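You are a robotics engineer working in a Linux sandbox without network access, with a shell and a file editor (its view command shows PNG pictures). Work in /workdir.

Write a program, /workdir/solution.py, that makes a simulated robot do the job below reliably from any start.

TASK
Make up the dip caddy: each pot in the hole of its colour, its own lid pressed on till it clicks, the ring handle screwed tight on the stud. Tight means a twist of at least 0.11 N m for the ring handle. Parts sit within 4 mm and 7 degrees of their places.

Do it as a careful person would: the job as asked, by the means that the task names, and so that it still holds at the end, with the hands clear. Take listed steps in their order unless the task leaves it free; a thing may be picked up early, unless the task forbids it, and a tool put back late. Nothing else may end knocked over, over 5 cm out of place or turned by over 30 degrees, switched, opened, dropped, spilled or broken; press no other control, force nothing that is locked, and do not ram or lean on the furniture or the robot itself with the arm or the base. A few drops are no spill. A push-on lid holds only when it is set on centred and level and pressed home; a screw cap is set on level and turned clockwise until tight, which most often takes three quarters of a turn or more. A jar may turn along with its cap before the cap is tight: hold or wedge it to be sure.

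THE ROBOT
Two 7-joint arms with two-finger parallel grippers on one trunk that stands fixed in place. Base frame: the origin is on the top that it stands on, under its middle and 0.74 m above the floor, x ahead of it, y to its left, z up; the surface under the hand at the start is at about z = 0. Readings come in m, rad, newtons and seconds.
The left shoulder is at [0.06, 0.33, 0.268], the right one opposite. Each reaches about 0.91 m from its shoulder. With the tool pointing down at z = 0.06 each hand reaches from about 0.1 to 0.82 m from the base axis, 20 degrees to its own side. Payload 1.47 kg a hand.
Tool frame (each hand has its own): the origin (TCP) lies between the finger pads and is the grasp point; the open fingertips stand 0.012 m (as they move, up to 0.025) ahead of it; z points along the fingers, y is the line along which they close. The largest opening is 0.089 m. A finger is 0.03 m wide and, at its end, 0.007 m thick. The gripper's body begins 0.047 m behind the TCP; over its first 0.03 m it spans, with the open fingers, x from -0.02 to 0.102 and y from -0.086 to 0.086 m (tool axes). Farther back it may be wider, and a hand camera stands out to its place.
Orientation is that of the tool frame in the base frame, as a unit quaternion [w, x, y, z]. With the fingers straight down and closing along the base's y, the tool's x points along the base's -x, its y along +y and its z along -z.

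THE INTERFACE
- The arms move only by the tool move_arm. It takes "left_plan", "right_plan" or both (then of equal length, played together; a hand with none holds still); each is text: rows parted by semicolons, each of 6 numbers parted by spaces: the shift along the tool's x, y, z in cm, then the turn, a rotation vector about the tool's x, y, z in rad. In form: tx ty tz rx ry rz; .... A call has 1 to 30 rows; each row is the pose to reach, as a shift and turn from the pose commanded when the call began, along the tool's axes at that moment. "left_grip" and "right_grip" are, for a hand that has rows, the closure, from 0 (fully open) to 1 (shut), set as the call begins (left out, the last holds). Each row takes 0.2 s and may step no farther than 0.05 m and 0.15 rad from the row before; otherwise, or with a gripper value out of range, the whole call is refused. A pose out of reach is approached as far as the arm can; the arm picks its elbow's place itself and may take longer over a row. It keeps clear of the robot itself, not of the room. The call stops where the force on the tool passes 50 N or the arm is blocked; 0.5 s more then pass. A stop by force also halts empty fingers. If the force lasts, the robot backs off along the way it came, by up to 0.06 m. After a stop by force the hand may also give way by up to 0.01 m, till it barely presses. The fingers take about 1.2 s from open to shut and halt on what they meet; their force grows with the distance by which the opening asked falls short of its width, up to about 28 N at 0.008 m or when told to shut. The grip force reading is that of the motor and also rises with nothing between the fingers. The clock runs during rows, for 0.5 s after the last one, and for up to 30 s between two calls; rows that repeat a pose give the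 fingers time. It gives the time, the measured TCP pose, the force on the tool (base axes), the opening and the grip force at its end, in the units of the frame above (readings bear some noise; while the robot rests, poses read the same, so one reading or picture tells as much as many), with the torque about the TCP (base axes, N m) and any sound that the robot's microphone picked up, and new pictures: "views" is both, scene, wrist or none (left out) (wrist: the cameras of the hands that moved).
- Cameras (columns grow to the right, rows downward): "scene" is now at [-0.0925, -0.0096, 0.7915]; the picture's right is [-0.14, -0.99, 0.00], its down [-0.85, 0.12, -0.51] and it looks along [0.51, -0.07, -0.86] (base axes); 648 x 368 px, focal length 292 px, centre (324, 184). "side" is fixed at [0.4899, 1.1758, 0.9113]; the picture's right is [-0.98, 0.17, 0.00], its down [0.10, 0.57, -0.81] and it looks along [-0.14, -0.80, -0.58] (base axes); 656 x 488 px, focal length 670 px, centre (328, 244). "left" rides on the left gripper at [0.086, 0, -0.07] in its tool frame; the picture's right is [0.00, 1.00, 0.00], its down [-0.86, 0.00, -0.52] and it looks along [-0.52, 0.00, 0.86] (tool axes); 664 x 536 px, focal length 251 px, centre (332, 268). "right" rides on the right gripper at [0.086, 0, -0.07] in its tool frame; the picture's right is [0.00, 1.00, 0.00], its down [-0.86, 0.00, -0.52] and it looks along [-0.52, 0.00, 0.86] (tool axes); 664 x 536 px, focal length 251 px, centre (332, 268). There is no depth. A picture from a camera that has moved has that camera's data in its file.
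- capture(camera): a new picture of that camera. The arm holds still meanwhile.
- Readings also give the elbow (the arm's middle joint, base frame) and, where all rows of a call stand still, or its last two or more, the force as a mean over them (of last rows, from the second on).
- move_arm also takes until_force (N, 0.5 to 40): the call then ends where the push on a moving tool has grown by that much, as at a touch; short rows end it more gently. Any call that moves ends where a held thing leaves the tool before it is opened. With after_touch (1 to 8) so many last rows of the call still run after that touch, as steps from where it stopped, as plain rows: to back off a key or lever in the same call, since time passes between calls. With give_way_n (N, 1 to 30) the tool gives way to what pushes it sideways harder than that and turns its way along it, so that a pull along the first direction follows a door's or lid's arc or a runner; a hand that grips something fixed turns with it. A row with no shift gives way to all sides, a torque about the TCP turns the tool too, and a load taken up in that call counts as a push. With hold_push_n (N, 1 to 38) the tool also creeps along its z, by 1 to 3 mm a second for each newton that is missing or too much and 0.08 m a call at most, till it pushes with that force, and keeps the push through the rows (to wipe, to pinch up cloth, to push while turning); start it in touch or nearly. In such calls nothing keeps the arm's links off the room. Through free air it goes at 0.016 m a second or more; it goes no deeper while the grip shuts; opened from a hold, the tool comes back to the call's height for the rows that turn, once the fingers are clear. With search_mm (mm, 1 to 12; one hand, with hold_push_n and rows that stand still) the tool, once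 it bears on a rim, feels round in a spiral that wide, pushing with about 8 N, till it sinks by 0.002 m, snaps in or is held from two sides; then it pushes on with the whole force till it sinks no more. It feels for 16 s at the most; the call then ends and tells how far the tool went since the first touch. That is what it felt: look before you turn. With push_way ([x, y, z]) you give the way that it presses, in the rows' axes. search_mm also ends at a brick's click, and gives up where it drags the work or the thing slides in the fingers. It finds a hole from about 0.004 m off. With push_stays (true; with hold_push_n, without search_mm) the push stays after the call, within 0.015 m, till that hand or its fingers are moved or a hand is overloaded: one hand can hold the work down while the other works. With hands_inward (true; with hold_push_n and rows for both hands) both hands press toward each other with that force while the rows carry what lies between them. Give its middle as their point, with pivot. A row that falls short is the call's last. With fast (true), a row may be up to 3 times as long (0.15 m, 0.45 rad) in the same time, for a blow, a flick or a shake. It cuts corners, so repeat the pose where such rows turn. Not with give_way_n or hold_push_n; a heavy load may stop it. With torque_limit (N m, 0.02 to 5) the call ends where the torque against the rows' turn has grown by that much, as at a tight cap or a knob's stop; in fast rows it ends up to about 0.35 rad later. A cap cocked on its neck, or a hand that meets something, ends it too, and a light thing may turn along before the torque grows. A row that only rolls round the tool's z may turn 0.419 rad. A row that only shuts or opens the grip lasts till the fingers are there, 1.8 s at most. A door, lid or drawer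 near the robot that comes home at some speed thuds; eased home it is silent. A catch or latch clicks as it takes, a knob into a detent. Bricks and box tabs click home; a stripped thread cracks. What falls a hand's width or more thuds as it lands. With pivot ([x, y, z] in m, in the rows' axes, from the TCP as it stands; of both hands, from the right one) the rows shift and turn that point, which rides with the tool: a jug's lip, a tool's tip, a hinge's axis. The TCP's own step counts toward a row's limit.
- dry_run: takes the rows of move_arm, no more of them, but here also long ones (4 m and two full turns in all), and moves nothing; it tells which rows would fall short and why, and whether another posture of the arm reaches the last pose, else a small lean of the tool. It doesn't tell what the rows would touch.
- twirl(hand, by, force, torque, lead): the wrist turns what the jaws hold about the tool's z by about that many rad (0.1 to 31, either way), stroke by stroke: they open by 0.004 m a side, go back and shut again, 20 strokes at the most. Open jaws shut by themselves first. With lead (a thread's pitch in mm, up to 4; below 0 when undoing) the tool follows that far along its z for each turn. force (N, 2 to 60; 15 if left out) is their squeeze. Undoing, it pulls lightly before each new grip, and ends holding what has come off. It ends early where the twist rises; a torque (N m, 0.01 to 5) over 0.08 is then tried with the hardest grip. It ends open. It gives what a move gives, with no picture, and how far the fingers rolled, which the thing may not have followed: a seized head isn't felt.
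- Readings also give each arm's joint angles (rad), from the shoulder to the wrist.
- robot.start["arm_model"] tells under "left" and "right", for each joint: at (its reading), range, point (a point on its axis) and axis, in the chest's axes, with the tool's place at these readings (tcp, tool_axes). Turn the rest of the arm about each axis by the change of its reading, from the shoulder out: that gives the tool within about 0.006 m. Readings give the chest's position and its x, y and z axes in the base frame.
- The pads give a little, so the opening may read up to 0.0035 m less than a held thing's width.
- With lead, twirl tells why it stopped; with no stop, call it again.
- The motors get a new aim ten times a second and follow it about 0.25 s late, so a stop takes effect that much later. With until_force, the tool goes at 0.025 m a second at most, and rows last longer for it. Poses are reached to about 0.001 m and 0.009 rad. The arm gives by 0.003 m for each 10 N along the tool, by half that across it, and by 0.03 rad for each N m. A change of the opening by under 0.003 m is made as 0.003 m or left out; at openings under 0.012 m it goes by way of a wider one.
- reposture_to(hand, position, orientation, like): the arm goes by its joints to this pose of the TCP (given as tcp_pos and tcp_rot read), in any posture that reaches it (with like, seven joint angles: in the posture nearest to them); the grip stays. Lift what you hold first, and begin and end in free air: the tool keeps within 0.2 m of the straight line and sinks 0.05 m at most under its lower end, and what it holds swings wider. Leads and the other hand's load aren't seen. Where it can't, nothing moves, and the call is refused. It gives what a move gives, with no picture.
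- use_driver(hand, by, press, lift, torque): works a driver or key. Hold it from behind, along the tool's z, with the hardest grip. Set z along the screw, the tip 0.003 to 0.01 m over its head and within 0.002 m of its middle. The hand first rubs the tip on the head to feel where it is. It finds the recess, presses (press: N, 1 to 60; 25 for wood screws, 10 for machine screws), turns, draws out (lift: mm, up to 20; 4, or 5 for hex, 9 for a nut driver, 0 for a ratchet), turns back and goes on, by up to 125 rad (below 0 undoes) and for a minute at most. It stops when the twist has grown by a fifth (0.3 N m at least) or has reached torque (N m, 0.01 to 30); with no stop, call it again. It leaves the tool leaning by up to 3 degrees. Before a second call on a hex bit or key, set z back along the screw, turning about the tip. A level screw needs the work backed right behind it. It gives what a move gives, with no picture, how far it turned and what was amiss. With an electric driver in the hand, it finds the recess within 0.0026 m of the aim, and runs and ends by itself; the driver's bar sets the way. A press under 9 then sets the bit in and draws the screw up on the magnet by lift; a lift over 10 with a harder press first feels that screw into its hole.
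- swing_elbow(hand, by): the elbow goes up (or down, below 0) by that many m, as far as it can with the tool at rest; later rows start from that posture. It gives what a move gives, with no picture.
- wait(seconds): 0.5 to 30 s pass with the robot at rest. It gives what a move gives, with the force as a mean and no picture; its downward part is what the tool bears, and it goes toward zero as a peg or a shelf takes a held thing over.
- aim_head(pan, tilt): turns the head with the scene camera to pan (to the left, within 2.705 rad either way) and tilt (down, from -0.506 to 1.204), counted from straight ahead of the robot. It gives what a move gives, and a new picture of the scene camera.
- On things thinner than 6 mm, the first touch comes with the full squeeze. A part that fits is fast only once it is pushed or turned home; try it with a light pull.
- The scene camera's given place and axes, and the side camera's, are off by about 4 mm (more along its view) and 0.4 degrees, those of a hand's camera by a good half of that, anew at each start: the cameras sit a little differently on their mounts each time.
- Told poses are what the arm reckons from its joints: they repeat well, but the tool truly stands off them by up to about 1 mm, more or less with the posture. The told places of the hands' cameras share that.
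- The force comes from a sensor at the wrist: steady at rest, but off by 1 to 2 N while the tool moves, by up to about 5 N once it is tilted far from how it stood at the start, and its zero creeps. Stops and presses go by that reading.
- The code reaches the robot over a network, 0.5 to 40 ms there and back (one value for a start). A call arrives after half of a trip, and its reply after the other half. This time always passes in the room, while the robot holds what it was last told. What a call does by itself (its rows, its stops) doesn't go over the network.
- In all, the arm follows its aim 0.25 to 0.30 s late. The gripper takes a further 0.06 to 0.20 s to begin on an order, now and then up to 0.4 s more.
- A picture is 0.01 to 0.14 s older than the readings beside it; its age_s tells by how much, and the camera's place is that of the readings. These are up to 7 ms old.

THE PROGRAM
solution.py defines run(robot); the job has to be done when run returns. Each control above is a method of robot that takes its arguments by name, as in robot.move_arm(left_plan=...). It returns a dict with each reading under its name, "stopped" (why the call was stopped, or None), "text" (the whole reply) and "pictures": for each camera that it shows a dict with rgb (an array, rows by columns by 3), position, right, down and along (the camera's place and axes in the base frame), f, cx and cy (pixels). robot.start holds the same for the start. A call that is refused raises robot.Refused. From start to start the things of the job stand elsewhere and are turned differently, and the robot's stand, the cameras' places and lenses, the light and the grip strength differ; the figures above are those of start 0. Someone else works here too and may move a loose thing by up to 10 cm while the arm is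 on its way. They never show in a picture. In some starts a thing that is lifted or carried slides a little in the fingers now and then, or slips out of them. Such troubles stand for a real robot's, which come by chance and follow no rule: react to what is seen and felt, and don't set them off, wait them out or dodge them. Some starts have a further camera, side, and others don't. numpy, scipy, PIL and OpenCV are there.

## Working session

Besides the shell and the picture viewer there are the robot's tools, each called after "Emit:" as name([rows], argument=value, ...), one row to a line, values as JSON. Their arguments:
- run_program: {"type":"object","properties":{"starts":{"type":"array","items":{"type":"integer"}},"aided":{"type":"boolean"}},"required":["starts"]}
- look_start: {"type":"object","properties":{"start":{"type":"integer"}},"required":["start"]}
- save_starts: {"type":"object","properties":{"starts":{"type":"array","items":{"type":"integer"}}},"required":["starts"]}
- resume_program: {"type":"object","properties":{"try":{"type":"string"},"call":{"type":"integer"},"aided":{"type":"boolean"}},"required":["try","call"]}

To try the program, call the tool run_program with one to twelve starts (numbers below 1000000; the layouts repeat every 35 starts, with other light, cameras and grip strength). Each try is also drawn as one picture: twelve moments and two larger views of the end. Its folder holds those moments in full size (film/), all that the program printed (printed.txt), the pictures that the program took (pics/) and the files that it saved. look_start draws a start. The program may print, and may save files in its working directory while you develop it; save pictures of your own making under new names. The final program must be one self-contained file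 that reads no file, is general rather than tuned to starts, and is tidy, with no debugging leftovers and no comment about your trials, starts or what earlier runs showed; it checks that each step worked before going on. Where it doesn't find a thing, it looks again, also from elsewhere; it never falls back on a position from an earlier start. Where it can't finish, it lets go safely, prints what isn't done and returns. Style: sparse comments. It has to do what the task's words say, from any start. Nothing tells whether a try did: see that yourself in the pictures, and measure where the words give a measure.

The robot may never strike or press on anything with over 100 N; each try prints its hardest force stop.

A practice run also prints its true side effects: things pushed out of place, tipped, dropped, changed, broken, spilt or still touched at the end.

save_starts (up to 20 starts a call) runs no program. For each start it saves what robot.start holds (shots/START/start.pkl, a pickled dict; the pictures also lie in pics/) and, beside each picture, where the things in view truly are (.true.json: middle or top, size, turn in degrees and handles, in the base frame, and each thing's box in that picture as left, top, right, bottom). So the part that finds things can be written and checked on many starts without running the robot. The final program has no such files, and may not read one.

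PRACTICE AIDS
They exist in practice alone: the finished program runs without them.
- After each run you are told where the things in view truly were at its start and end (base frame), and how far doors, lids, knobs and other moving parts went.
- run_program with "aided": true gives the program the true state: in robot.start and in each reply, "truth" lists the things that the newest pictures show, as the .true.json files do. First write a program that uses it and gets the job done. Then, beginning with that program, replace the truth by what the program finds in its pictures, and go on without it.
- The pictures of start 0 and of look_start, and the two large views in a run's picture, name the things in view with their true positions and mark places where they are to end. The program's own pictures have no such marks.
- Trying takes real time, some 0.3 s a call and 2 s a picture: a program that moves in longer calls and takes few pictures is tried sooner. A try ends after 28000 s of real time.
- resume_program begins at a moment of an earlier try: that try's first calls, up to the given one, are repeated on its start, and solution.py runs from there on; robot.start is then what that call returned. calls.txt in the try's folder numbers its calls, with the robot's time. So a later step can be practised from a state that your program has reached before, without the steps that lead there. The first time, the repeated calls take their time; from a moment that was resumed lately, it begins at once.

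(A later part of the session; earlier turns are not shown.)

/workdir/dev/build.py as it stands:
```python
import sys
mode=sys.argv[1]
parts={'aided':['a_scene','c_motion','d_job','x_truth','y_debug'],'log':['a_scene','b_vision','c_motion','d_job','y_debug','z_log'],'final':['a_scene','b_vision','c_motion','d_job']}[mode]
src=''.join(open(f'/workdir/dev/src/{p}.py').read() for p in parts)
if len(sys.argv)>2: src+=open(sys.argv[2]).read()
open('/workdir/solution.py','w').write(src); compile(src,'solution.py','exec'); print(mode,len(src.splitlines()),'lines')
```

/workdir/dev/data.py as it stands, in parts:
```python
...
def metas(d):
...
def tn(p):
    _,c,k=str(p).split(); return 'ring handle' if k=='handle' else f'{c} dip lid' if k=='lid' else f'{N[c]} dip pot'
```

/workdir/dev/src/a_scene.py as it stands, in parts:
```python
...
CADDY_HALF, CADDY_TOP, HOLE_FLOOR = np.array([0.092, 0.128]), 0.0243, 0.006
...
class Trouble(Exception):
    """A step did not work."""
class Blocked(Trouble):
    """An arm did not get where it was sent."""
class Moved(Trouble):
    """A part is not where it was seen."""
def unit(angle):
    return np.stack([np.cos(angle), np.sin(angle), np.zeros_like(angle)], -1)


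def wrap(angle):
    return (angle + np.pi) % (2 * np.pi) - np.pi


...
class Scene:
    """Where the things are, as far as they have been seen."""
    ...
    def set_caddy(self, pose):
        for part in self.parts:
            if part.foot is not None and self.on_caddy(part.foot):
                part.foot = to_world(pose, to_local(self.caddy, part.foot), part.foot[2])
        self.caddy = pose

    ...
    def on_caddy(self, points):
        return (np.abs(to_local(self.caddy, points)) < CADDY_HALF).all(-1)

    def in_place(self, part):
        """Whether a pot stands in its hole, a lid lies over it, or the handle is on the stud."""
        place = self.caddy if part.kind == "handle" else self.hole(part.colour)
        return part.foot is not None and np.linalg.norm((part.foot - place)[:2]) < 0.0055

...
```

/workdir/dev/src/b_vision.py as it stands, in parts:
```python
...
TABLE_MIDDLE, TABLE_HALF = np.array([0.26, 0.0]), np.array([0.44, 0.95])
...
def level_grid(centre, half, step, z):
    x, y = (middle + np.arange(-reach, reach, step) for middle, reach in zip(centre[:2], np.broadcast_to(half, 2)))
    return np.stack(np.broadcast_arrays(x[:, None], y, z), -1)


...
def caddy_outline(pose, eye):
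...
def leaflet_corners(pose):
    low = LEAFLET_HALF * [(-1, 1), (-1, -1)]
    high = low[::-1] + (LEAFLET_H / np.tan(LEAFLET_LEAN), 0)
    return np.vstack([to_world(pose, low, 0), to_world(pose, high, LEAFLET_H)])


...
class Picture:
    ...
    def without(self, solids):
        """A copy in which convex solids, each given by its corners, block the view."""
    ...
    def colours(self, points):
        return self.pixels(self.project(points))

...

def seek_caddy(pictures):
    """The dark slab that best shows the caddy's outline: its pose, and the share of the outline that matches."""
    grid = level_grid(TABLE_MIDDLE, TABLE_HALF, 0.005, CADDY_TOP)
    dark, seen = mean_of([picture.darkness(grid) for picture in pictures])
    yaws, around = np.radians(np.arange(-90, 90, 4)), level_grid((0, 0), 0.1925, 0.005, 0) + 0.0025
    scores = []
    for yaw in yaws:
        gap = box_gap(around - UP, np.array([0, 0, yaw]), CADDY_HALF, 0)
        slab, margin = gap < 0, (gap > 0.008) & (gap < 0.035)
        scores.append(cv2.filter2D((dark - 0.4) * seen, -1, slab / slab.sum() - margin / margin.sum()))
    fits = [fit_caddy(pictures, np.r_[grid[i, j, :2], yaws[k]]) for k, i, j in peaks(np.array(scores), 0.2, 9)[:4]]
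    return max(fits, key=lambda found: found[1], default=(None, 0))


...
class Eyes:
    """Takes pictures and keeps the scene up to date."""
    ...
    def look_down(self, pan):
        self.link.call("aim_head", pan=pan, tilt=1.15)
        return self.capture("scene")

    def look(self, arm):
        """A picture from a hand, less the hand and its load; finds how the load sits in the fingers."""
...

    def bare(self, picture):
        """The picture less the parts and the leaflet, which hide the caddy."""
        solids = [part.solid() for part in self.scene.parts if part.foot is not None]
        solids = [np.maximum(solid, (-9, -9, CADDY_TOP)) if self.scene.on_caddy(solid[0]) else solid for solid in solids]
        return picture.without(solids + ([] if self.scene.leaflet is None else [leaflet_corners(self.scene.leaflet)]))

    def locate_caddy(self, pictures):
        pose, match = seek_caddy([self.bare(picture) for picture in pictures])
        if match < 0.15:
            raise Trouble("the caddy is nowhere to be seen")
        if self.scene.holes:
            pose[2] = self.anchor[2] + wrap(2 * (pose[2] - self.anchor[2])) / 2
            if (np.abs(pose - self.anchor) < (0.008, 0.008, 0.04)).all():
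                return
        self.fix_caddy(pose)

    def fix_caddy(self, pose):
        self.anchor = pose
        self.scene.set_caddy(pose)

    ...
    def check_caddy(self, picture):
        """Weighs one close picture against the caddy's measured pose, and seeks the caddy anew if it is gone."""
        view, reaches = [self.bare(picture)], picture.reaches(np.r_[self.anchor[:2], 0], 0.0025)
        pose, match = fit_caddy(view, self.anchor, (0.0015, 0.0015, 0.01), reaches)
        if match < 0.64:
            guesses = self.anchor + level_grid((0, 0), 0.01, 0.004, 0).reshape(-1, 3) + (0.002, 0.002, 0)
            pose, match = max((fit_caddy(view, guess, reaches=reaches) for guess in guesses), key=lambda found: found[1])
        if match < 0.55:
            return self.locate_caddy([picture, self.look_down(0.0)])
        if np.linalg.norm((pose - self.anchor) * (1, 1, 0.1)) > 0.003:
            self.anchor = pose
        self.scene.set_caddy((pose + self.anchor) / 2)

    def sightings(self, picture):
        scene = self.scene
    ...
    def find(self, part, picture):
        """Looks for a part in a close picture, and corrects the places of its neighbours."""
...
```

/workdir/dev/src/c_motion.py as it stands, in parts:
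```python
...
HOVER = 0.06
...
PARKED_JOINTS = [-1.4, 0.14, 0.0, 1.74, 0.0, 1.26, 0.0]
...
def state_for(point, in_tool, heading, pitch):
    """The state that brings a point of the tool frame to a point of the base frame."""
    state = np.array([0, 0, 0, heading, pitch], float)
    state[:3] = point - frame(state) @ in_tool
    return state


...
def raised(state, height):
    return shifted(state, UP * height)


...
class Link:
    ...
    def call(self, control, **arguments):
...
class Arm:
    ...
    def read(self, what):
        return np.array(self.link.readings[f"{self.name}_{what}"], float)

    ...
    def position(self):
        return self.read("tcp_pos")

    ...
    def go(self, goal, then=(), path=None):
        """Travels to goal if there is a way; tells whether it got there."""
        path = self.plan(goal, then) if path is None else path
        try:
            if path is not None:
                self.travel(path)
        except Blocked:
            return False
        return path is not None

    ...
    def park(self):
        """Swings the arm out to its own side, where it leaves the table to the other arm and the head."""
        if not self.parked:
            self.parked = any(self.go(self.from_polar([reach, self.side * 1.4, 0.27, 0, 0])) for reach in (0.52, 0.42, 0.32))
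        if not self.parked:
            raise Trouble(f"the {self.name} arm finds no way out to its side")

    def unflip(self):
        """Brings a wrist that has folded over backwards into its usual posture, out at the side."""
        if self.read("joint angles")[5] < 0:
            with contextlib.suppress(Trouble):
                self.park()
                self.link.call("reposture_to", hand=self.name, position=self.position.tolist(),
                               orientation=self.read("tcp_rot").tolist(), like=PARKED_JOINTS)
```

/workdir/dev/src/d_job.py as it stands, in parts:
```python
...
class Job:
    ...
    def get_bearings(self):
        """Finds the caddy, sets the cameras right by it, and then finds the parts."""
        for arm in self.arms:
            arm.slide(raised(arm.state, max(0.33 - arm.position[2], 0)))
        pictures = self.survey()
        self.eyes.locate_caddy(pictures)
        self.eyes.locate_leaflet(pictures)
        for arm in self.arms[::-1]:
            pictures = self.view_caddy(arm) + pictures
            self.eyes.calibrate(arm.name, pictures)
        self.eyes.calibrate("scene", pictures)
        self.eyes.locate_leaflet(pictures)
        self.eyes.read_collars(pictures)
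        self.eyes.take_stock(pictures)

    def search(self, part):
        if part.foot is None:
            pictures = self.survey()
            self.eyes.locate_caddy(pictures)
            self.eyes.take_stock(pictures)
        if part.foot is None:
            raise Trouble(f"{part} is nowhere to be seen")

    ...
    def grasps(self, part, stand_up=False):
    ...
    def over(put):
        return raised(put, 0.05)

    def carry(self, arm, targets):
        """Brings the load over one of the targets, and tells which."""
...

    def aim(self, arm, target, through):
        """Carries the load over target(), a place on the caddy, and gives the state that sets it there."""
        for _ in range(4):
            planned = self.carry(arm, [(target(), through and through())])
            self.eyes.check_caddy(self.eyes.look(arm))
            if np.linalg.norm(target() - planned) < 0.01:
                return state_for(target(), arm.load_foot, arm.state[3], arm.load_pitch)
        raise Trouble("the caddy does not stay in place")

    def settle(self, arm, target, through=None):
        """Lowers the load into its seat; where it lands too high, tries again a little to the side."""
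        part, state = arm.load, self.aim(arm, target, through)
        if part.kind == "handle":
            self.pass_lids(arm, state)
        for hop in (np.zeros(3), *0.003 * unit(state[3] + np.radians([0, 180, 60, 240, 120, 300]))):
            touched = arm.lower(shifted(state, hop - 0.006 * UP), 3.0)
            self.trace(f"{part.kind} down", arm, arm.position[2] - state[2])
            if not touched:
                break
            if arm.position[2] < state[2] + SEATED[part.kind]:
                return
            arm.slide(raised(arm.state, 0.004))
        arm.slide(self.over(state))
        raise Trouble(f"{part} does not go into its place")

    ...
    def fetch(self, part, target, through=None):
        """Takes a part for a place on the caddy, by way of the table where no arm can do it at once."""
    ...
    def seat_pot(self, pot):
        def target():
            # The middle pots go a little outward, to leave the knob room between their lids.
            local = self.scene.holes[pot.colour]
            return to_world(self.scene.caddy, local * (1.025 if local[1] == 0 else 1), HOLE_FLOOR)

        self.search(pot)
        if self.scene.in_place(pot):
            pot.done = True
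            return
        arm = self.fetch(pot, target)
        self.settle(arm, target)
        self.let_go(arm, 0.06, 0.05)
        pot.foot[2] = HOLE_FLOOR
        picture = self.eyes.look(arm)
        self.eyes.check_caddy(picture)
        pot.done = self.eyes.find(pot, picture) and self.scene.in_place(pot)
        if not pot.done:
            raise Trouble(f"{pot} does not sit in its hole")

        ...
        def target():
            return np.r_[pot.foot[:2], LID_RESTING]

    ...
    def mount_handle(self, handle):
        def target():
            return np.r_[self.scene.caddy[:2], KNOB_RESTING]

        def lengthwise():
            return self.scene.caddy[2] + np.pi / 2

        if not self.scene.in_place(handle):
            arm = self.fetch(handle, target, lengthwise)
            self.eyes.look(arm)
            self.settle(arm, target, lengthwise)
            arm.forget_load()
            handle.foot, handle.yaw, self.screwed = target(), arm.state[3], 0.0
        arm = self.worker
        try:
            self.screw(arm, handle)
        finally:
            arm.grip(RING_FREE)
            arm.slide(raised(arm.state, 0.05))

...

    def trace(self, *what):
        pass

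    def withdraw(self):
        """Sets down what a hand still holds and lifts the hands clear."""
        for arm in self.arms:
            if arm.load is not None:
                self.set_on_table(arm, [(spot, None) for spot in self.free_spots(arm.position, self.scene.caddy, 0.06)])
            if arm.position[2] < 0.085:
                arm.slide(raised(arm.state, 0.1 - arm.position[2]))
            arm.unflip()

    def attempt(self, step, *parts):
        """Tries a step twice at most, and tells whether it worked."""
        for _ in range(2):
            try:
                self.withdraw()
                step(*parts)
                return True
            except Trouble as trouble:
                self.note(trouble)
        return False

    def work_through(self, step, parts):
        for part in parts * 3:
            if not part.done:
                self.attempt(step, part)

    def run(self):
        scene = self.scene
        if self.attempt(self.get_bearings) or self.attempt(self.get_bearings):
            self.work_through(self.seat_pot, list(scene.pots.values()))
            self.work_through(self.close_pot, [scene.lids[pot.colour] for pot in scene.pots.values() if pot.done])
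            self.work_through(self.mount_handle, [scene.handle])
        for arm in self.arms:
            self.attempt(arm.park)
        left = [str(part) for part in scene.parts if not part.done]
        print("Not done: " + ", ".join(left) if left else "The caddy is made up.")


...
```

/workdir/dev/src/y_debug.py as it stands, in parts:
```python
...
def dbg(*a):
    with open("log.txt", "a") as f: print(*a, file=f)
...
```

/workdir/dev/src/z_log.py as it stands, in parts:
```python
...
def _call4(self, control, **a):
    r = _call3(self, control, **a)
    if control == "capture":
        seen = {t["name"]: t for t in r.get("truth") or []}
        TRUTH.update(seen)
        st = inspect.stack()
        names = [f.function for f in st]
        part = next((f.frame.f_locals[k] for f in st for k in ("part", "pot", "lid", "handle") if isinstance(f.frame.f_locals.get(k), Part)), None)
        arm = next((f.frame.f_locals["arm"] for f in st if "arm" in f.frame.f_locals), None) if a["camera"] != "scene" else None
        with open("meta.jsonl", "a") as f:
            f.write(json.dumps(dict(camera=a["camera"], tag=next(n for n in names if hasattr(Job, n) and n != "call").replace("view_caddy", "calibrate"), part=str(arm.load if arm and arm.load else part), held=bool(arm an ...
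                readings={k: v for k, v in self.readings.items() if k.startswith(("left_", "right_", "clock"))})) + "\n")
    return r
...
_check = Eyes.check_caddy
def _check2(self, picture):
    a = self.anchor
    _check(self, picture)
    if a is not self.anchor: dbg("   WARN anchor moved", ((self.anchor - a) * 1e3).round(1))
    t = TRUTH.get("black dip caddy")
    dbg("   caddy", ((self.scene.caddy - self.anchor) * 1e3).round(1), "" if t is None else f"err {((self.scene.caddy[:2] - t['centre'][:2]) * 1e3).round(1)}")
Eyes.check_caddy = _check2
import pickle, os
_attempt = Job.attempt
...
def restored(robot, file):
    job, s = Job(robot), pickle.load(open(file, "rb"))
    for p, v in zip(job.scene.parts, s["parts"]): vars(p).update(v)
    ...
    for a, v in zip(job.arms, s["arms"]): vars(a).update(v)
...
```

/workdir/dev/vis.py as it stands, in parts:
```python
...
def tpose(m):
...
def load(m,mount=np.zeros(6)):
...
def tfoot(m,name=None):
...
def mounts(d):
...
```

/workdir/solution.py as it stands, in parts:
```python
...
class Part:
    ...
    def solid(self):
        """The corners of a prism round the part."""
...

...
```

```bash
cd /workdir && python3 - <<'E'
p='/workdir/dev/src/b_vision.py'; s=open(p).read()
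def rep(a,b):
    global s
    assert s.count(a)==1,(s.count(a),a); s=s.replace(a,b)
rep('''def seek_caddy(pictures):
    """The dark slab that best shows the caddy's outline: its pose, and the share of the outline that matches."""
    grid = level_grid(TABLE_MIDDLE, TABLE_HALF, 0.005, CADDY_TOP)''','''def seek_caddy(pictures, middle, half):
    """The dark slab in an area that best shows the caddy's outline: its pose, and the share that matches."""
    grid = level_grid(middle, half, 0.005, CADDY_TOP)''')
rep('''        pose, match = seek_caddy([self.bare(picture) for picture in pictures])
        if match < 0.15:
            raise Trouble("the caddy is nowhere to be seen")
        if self.scene.holes:
            pose[2] = self.anchor[2] + wrap(2 * (pose[2] - self.anchor[2])) / 2
            if (np.abs(pose - self.anchor) < (0.008, 0.008, 0.04)).all():
                return
        self.fix_caddy(pose)
''','''        """Seeks the caddy on the whole table or, once it is known, round its place; tells if it stands anew."""
        area = (self.anchor, 0.33) if self.scene.holes else (TABLE_MIDDLE, TABLE_HALF)
        pose, match = seek_caddy([self.bare(picture) for picture in pictures], *area)
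        if match < 0.15:
            raise Trouble("the caddy is nowhere to be seen")
        if self.scene.holes:
            pose[2] = self.anchor[2] + wrap(2 * (pose[2] - self.anchor[2])) / 2
            if (np.abs(pose - self.anchor) < (0.008, 0.008, 0.04)).all():
                return False
        self.fix_caddy(pose)
        return True
''')
rep('''        """Weighs one close picture against the caddy's measured pose, and seeks the caddy anew if it is gone."""
        view, reaches = [self.bare(picture)], picture.reaches(np.r_[self.anchor[:2], 0], 0.0025)
''','''        """Weighs one close picture against the caddy's measured pose; false if it shows the caddy to be gone."""
        view, reaches = [self.bare(picture)], picture.reaches(np.r_[self.anchor[:2], 0], 0.0025)
        if np.isfinite(view[0].colours(caddy_outline(self.anchor, picture.eye)[:, :3])).mean() < 0.15:
            return True
''')
rep('''            return self.locate_caddy([picture, self.look_down(0.0)])
''','''            return False
''')
rep('''        self.scene.set_caddy((pose + self.anchor) / 2)
''','''        self.scene.set_caddy((pose + self.anchor) / 2)
        return True
''')
open(p,'w').write(s)

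p='/workdir/dev/src/c_motion.py'; s=open(p).read()
s=s[:s.index("    def unflip(self):")]+'''    def reset(self):
        """Parks the arm in its usual posture, as rows may have wound it up or folded its wrist over."""
        with contextlib.suppress(Trouble):
            self.park()
            if np.abs(self.read("joint angles") - PARKED_JOINTS).max() > 0.9:
                self.link.call("reposture_to", hand=self.name, position=self.position.tolist(),
                               orientation=self.read("tcp_rot").tolist(), like=PARKED_JOINTS)
'''
open(p,'w').write(s)

p='/workdir/dev/src/d_job.py'; s=open(p).read()
rep('''    def search(self, part):''','''    def watch_caddy(self, arm):
        """A close picture over the caddy. If the caddy seems gone, the arm makes way for the head to seek it."""
        picture, here = self.eyes.look(arm), arm.state
        if not self.eyes.check_caddy(picture):
            arm.park()
            if self.eyes.locate_caddy([self.eyes.look_down(0.0)]) or not arm.go(here):
                raise Moved("the caddy is not where it was")
        return picture

    def search(self, part):''')
rep(s[s.index("    def aim(self, arm, target, through):"):s.index("    def settle(self")],'')
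rep('''        """Lowers the load into its seat; where it lands too high, tries again a little to the side."""
        part, state = arm.load, self.aim(arm, target, through)
''','''        """Sets the load into its seat at target(); where it lands too high, tries again a little to the side."""
        self.carry(arm, [(target(), through and through())])
        self.watch_caddy(arm)
        part, state = arm.load, state_for(target(), arm.load_foot, arm.state[3], arm.load_pitch)
''')
rep('''        picture = self.eyes.look(arm)
        self.eyes.check_caddy(picture)
        pot.done = self.eyes.find(pot, picture) and''','''        pot.done = self.eyes.find(pot, self.watch_caddy(arm)) and''')
rep('''        picture = self.eyes.look(arm)
        self.eyes.check_caddy(picture)
        if not (self.eyes.find(lid, picture) and''','''        if not (self.eyes.find(lid, self.watch_caddy(arm)) and''')
rep('''        if not self.scene.in_place(handle):
            arm = self.fetch(handle, target, lengthwise)
''','''        if self.scene.in_place(handle):
            arm = self.worker
            if not any(arm.go(raised(grasp.state, HOVER)) for grasp in self.grasps(handle) if grasp.arm is arm):
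                raise Trouble(f"no way back to {handle}")
        else:
            arm = self.fetch(handle, target, lengthwise)
''')
rep('''        arm = self.worker
        try:''','''        try:''')
rep('''    def withdraw(self):
        """Sets down what a hand still holds and lifts the hands clear."""
        for arm in self.arms:
''','''    def withdraw(self, afresh=False):
        """Sets down what a hand still holds and lifts the hands clear."""
        for arm in sorted(self.arms, key=lambda arm: arm.parked):
''')
rep('''            arm.unflip()
''','''            if afresh or arm.read("joint angles")[5] < 0:
                arm.reset()
''')
rep('''        for _ in range(2):
            try:
                self.withdraw()
''','''        for again in (False, True):
            try:
                self.withdraw(afresh=again)
''')
open(p,'w').write(s)
p='/workdir/dev/src/z_log.py'; s=open(p).read()
rep('''    _check(self, picture)
''','''    ok = _check(self, picture)
    if not ok: dbg("   WARN caddy gone?")
''')
rep('''t['centre'][:2]) * 1e3).round(1)}")
''','''t['centre'][:2]) * 1e3).round(1)}")
    return ok
''')
rep('''.replace("view_caddy", "calibrate")''','''.replace("view_caddy", "calibrate").replace("watch_caddy", "aim")''')
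open(p,'w').write(s)
E
python3 dev/build.py log; ls runs/026_start31/states; awk '$2>240 && $2<262' runs/026_start31/calls.txt | grep -v dry; ls runs/026_start31/states | head -3
```

```text
log 1727 lines
0085.0_white_pot.pkl
0126.0_red_pot.pkl
0147.8_green_pot.pkl
0171.3_orange_pot.pkl
0194.3_brown_pot.pkl
0213.7_yellow_pot.pkl
0232.9_white_lid.pkl
0267.4_red_lid.pkl
0310.2_green_lid.pkl
0341.2_orange_lid.pkl
0387.6_brown_lid.pkl
0421.1_yellow_lid.pkl
0454.2_ring_handle.pkl
151 243.6 s move_arm
152 245.0 s move_arm
153 246.9 s move_arm
155 249.3 s move_arm
156 249.3 s capture
157 253.3 s move_arm
158 254.5 s move_arm
159 255.2 s move_arm
161 256.2 s move_arm
162 256.3 s capture
163 258.9 s move_arm
0085.0_white_pot.pkl
0126.0_red_pot.pkl
0147.8_green_pot.pkl
```

```bash
cd /workdir && awk '$2>385 && $2<390' runs/026_start31/calls.txt; cat > /tmp/e.py <<'E'


def run(robot):
    job = restored(robot, "/workdir/runs/026_start31/states/0387.6_brown_lid.pkl")
    job.eyes.fix_caddy(job.eyes.anchor + (0.04, -0.06, 0.15))
    ht, n = Job.half_turn, [0]
    def faulty(self, *a):
        n[0] += 1
        if n[0] == 3: raise Blocked("test fault")
        return ht(self, *a)
    Job.half_turn = faulty
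    sc = job.scene
    job.work_through(job.close_pot, list(sc.lids.values()))
    job.work_through(job.mount_handle, [sc.handle])
    for arm in job.arms: job.attempt(arm.park)
    print([str(p) for p in sc.parts if not p.done])
E
python3 dev/build.py log /tmp/e.py
```

```text
251 385.4 s move_arm
252 386.1 s move_arm
253 386.9 s move_arm
254 387.6 s move_arm
255 388.2 s dry_run
256 388.2 s dry_run
257 389.8 s move_arm
log 1743 lines
```

Emit:
resume_program(try="026_start31", call=254, aided=true)

```text
start 31: the program ran to its end; ended at 717 s after 203 calls; force stops 0; side effects: none; picture: runs/027_start31/film.png
truly, at the start (base frame, m): black dip caddy middle [0.227, 0.02, 0.019], turned 175.0 degrees; garlic dip pot middle [0.445, 0.379, 0.02], turned 70.0 degrees; hot dip pot middle [0.274, 0.222, 0.02], turned 20.0 degrees; herb dip pot middle [0.403, 0.235, 0.02], turned 174.0 degrees; almond dip pot middle [0.351, 0.449, 0.02], turned 75.0 degrees; gravy dip pot middle [0.298, 0.303, 0.02], turned 95.0 degrees; mustard dip pot middle [0.079, 0.214, 0.02], turned 70.0 degrees; white dip lid middle [0.423, 0.15, 0.005], turned -69.0 degrees; red dip lid middle [0.287, -0.275, 0.005], turned 66.0 degrees; green dip lid middle [0.113, -0.136, 0.005], turned -15.0 degrees; orange dip lid middle [0.025, -0.114, 0.005], turned 26.0 degrees; brown dip lid middle [0.398, -0.141, 0.005], turned -133.0 degrees; yellow dip lid middle [0.21, -0.16, 0.005], turned 169.0 degrees; ring handle middle [0.373, -0.323, 0.01], turned 176.0 degrees; leaflet middle [0.584, 0.028, 0.133], turned -91.0 degrees
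truly, at the end (base frame, m): black dip caddy middle [0.227, 0.02, 0.019], turned 175.0 degrees; garlic dip pot middle [0.303, -0.03, 0.026], turned 10.0 degrees; hot dip pot middle [0.222, -0.025, 0.026], turned -20.0 degrees; herb dip pot middle [0.143, -0.015, 0.026], turned 134.0 degrees; almond dip pot middle [0.309, 0.056, 0.026], turned 15.0 degrees; gravy dip pot middle [0.231, 0.065, 0.026], turned 36.0 degrees; mustard dip pot middle [0.152, 0.072, 0.026], turned 90.0 degrees; white dip lid middle [0.303, -0.03, 0.044], turned -69.0 degrees; red dip lid middle [0.222, -0.025, 0.044], turned 106.0 degrees; green dip lid middle [0.143, -0.015, 0.044], turned -55.0 degrees; orange dip lid middle [0.309, 0.056, 0.044], turned 66.0 degrees; brown dip lid middle [0.231, 0.065, 0.044], turned -133.0 degrees; yellow dip lid middle [0.152, 0.072, 0.044], turned -171.0 degrees; ring handle middle [0.227, 0.02, 0.088], turned 175.0 degrees
[]
```

```bash
cd /workdir && cat runs/027_start31/log.txt | grep -v tighten | cut -c1-200 | head -90
```

```text
   find the brown lid True [ 0.3979 -0.1405  0.    ] moved [ 1.2 -0.1  0. ] err [-0.1  0.5  0. ] tilt 0
402 took the brown lid left r 0.58 twist -6 pitch 0 w 0.0553 dry 2 real 372
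   load the brown lid moved [-0.3 -1.   0.1] err [ 0.2  0.8 -0. ] tilt 1
   WARN caddy gone?
   caddy [0. 0. 0.] err [ 40.  -59.8]
TROUBLE 416 s: the caddy is not where it was
   load the brown lid moved [0.3 0.2 0.3] err [-0.8 -0.1 -0. ] tilt 0
   find the brown lid True [ 0.261   0.5281 -0.    ] moved [ 0.4 -0.2 -0. ] err [-0.   0.1 -0. ] tilt 0
443 took the brown lid left r 0.28 twist 0 pitch 0 w 0.0543 dry 8 real 426
   load the brown lid moved [-0.4 -0.  -0.1] err [ 0.6  0.5 -0.3] tilt 0
   WARN caddy gone?
   caddy [0. 0. 0.] err [-79.3   7.9]
TROUBLE 459 s: the caddy is not where it was
   load the brown lid moved [0.1 0.2 0.4] err [-0.8  0.4 -0.4] tilt 0
   find the yellow lid True [ 0.2099 -0.1602  0.    ] moved [ 0.9 -0.4  0. ] err [-0.1 -0.2  0. ] tilt 0
484 took the yellow lid left r 0.51 twist -2 pitch 0 w 0.0557 dry 13 real 478
   load the yellow lid moved [ 0.  -1.3  0.1] err [0.5 0.9 0.2] tilt 0
   caddy [ 0.7  0.4 -1.8] err [0.1 0.5]
   491 lid down -0.0005 F [0.1 0.2 1.3] M [ 0.02  0.04 -0.01]
   caddy [ 0.4  0.1 -1.8] err [-0.3  0.3]
   find the yellow lid True [0.1512 0.0704 0.041 ] moved [-0.   0.7  0. ] err [0.2 0.4 0. ] tilt 0
   499 press touch -0.0001 F [0.2 0.1 1. ] M [-0.02  0.04  0.  ]
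   503 pressed -0.0024 F [-2.7  7.6 28.6] M [ 0.3   0.14 -0.01]
   !! 503.4 move_arm None stopped in row 1 (left hand): the held thing left the tool; the commanded pose is now the measured one
   find the brown lid True [ 0.2604  0.5206 -0.    ] moved [ 0.7 -0.2 -0. ] err [-0.6  0.6 -0. ] tilt 0
518 took the brown lid left r 0.28 twist 1 pitch 0 w 0.0543 dry 17 real 518
   load the brown lid moved [-0.9 -0.1  0.1] err [ 0.2  1.3 -0.1] tilt 0
   caddy [ 0.2  0.2 -0.8] err [-0.5  0.3]
   527 lid down -0.0003 F [-0.1 -0.3  1.3] M [ 0.06 -0.03 -0.01]
   caddy [ 0.1  0.2 -1. ] err [-0.6  0.4]
   find the brown lid True [0.2324 0.0643 0.041 ] moved [ 0.4 -0.5 -0. ] err [ 0.4  0.3 -0. ] tilt 0
   535 press touch -0.0004 F [ 0.1 -0.2  1.3] M [ 0.05  0.02 -0.01]
   538 pressed -0.0020 F [-2.3  3.7 20. ] M [0.31 0.07 0.  ]
   find the ring handle True [ 0.3667 -0.3864  0.0158] moved [-1.7 -2.9  0. ] err [-2. -1.  0.] tilt 97
552 took the ring handle left r 0.72 twist -31 pitch 55 w 0.008 dry 21 real 556
   load the ring handle moved [-0.3 -0.2  1.4] err [-2.9  2.9 -2. ] tilt 1
   find the ring handle True [ 0.3633  0.1783 -0.    ] moved [ 2.5 -1.  -0. ] err [ 0.3  0.3 -0. ] tilt 0
576 took the ring handle left r 0.34 twist 77 pitch 0 w 0.0055 dry 24 real 578
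   load the ring handle moved [ 0.5 -0.2  0.1] err [ 0.4  0.4 -0.2] tilt 0
   load the ring handle moved [-0. -0. -0.] err [ 1.   0.2 -0.1] tilt 1
   caddy [ 0.4 -0.  -0.4] err [-0.3  0.1]
   589 handle down -0.0004 F [ 1.1 -0.2  0.4] M [ 0.05 -0.02  0.  ]
   599 stroke 2.56 None 0.0002 F [-2.6  1.1  4.1] M [-0.01  0.27  0.02]
   611 stroke 5.71 None -0.0008 F [-7.1 -0.8  4.1] M [ 0.08 -0.11  0.02]
TROUBLE 614 s: test fault
   644 stroke 8.86 None -0.0009 F [-0.5  0.3  4.2] M [0.06 0.04 0.02]
   656 stroke 11.99 None -0.0001 F [1.4 0.5 3.2] M [ 0.11 -0.06  0.  ]
   668 stroke 15.14 None -0.0006 F [-0.5  1.1  4.3] M [ 0.05 -0.01  0.02]
   681 stroke 18.27 None -0.0005 F [-1.   0.6  4. ] M [0.06 0.05 0.01]
   689 stroke 18.65 stopped in row 4 (left hand): the torque grew by the amount asked; the commanded pose is now the measured one 0.0000 F [0.1 1.  1. ] M [ 0.    0.02 -0.12]
```

```bash
cd /workdir && cat > /tmp/v.py <<'E'
exec(open('/workdir/dev/vis.py').read())
import glob
rng=np.random.default_rng(0)
cases=[]
for d in sorted(glob.glob('/workdir/runs/0[12]*_*')):
    if not os.path.exists(d+'/meta.jsonl') or not os.path.exists(d+'/log.txt'): continue
    try: mo=mounts(d if '027' not in d else '/workdir/runs/026_start31'); M=metas(d) if '027' not in d else None
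    except Exception as e: continue
    if M is None:
        M=[m for m in map(json.loads,open(d+'/meta.jsonl')) if m['camera']=='scene']
        fs=sorted(glob.glob(d+'/pics/*scene.png'),key=lambda f:int(os.path.basename(f).split('_')[0])); print(fs)
        for m,f in zip(M,fs[-3::2]): m['file']=f
    k=0
    for m in M:
        if m['camera']=='scene' and m['readings']['clock']>150 and m['tag']!='aim' or '027' in d:
            k+=1
            if k<=2: cases.append((d,m,mo))
print(len(cases))
def trial(d,m,mo,shift,mask):
    p=load(m,mo['scene']); sc=Scene(); sc.caddy=tpose(m); sc.holes={'a':0}
    for part in sc.parts:
        if tn(str(part)) in m['truth'] and part.kind!='handle': part.foot=tfoot(m,str(part))
    t=m['truth']['leaflet']; sc.leaflet=np.r_[t['centre'][:2],np.radians(t['yaw']+90)]
    e=Eyes(None,sc); e.fix_caddy(sc.caddy+shift)
    v=e.bare(p) if mask else p.without([leaflet_corners(sc.leaflet)])
    pose,match=seek_caddy([v],e.anchor,.33)
    return np.hypot(*(pose-tpose(m))[:2])*1e3,match,sum(sc.on_caddy(x.foot) for x in sc.parts if x.foot is not None)
for d,m,mo in cases:
    out=[]
    for k in range(3):
        s=np.r_[0.09*unit(rng.uniform(0,7))[:2]*(k>0),rng.normal()*.1*(k>0)]
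        out.append('%.0f/%.2f'%trial(d,m,mo,s,True)[:2])
    r=trial(d,m,mo,s,False)
    print(d[-11:],m['readings']['clock'],'parts',r[2],out,'unmasked %.0f/%.2f'%r[:2])
E
time python3 /tmp/v.py
```

```text
['/workdir/runs/027_start31/pics/304_scene.png', '/workdir/runs/027_start31/pics/305_scene.png', '/workdir/runs/027_start31/pics/330_scene.png', '/workdir/runs/027_start31/pics/331_scene.png']
8
/015_start7 280.7 parts 6 ['1/0.91', '11/0.44', '1/0.76'] unmasked 1/0.77
020_start18 173.9 parts 1 ['1/0.92', '1/0.92', '1/0.92'] unmasked 1/0.92
020_start18 326.5 parts 5 ['1/0.94', '1/0.76', '1/0.77'] unmasked 1/0.75
020_start21 592.7 parts 12 ['1/0.99', '1/0.74', '344/0.24'] unmasked 1/0.72
020_start21 646.5 parts 12 ['1/0.99', '0/0.74', '1/0.82'] unmasked 0/0.72
026_start16 570.2 parts 12 ['1/0.92', '1/0.66', '343/0.20'] unmasked 1/0.64
027_start31 416.2 parts 10 ['1/0.90', '0/0.74', '50/0.71'] unmasked 0/0.67
027_start31 459.4 parts 10 ['1/0.89', '0/0.70', '0/0.67'] unmasked 0/0.67
real	0m11.903s
user	0m10.240s
sys	0m0.669s
```

```bash
cd /workdir && python3 - <<'E'
p='/workdir/dev/src/b_vision.py'; s=open(p).read()
def rep(a,b):
    global s
    assert s.count(a)==1,(s.count(a),a); s=s.replace(a,b)
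rep(s[s.index("    def bare(self, picture):"):s.index("    def fix_caddy(self")],'''    def less_leaflet(self, picture):
        return picture.without([] if self.scene.leaflet is None else [leaflet_corners(self.scene.leaflet)])

    def bare(self, picture):
        """The picture less the parts and the leaflet, which hide the caddy."""
        solids = [part.solid() for part in self.scene.parts if part.foot is not None]
        solids = [np.maximum(solid, (-9, -9, CADDY_TOP)) if self.scene.on_caddy(solid[0]) else solid for solid in solids]
        return self.less_leaflet(picture).without(solids)

    def locate_caddy(self, pictures):
        pose, match = seek_caddy(pictures, TABLE_MIDDLE, TABLE_HALF)
        if match < 0.15:
            raise Trouble("the caddy is nowhere to be seen")
        self.fix_caddy(pose)

    def follow_caddy(self, picture):
        """Seeks the caddy round its place in a picture from the head, and tells whether it has been moved."""
        pose, match = seek_caddy([self.less_leaflet(picture)], self.anchor, 0.33)
        if match < 0.4:
            return False
        pose[2] = self.anchor[2] + wrap(2 * (pose[2] - self.anchor[2])) / 2
        moved = (np.abs(pose - self.anchor) > (0.008, 0.008, 0.04)).any()
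        if moved:
            self.fix_caddy(pose)
        return moved

''')
rep('''        scene = self.scene
        if scene.leaflet is not None:
            picture = picture.without([leaflet_corners(scene.leaflet)])
''','''        scene, picture = self.scene, self.less_leaflet(picture)
''')
open(p,'w').write(s)
p='/workdir/dev/src/d_job.py'; s=open(p).read()
rep("self.eyes.locate_caddy([self.eyes.look_down(0.0)])","self.eyes.follow_caddy(self.eyes.look_down(0.0))")
rep('''            self.eyes.locate_caddy(pictures)
            self.eyes.take_stock''','''            self.eyes.follow_caddy(pictures[-1])
            self.eyes.take_stock''')
open(p,'w').write(s)
E
cat > dev/build.py <<'E'
import sys,re
mode=sys.argv[1]
parts={'log':['a_scene','b_vision','c_motion','d_job','y_debug','z_log'],'final':['a_scene','b_vision','c_motion','d_job']}[mode]
src=''.join(open(f'/workdir/dev/src/{p}.py').read() for p in parts)
if mode=='final':
    src=re.sub(r'(?m)^ *self\.trace\(f?".*\n','',src).replace('    def trace(self, *what):\n        pass\n\n','')
if len(sys.argv)>2: src+=open(sys.argv[2]).read()
open('/workdir/solution.py','w').write(src); compile(src,'solution.py','exec'); print(mode,len(src.splitlines()),'lines')
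E
python3 dev/build.py final; grep -n "trace" solution.py; awk 'length>125' solution.py | wc -l; python3 dev/build.py log
```

```text
final 1585 lines
392:    def trace(self, outline):
400:        uv, normal = self.trace(outline)
408:        uv, normal = self.trace(outline)
1000:    def travel(self, path, retrace=True):
1008:            if retrace:
1014:        self.travel(between(self.state, goal, 0.006, 0.03), retrace=False)
10
log 1732 lines
```

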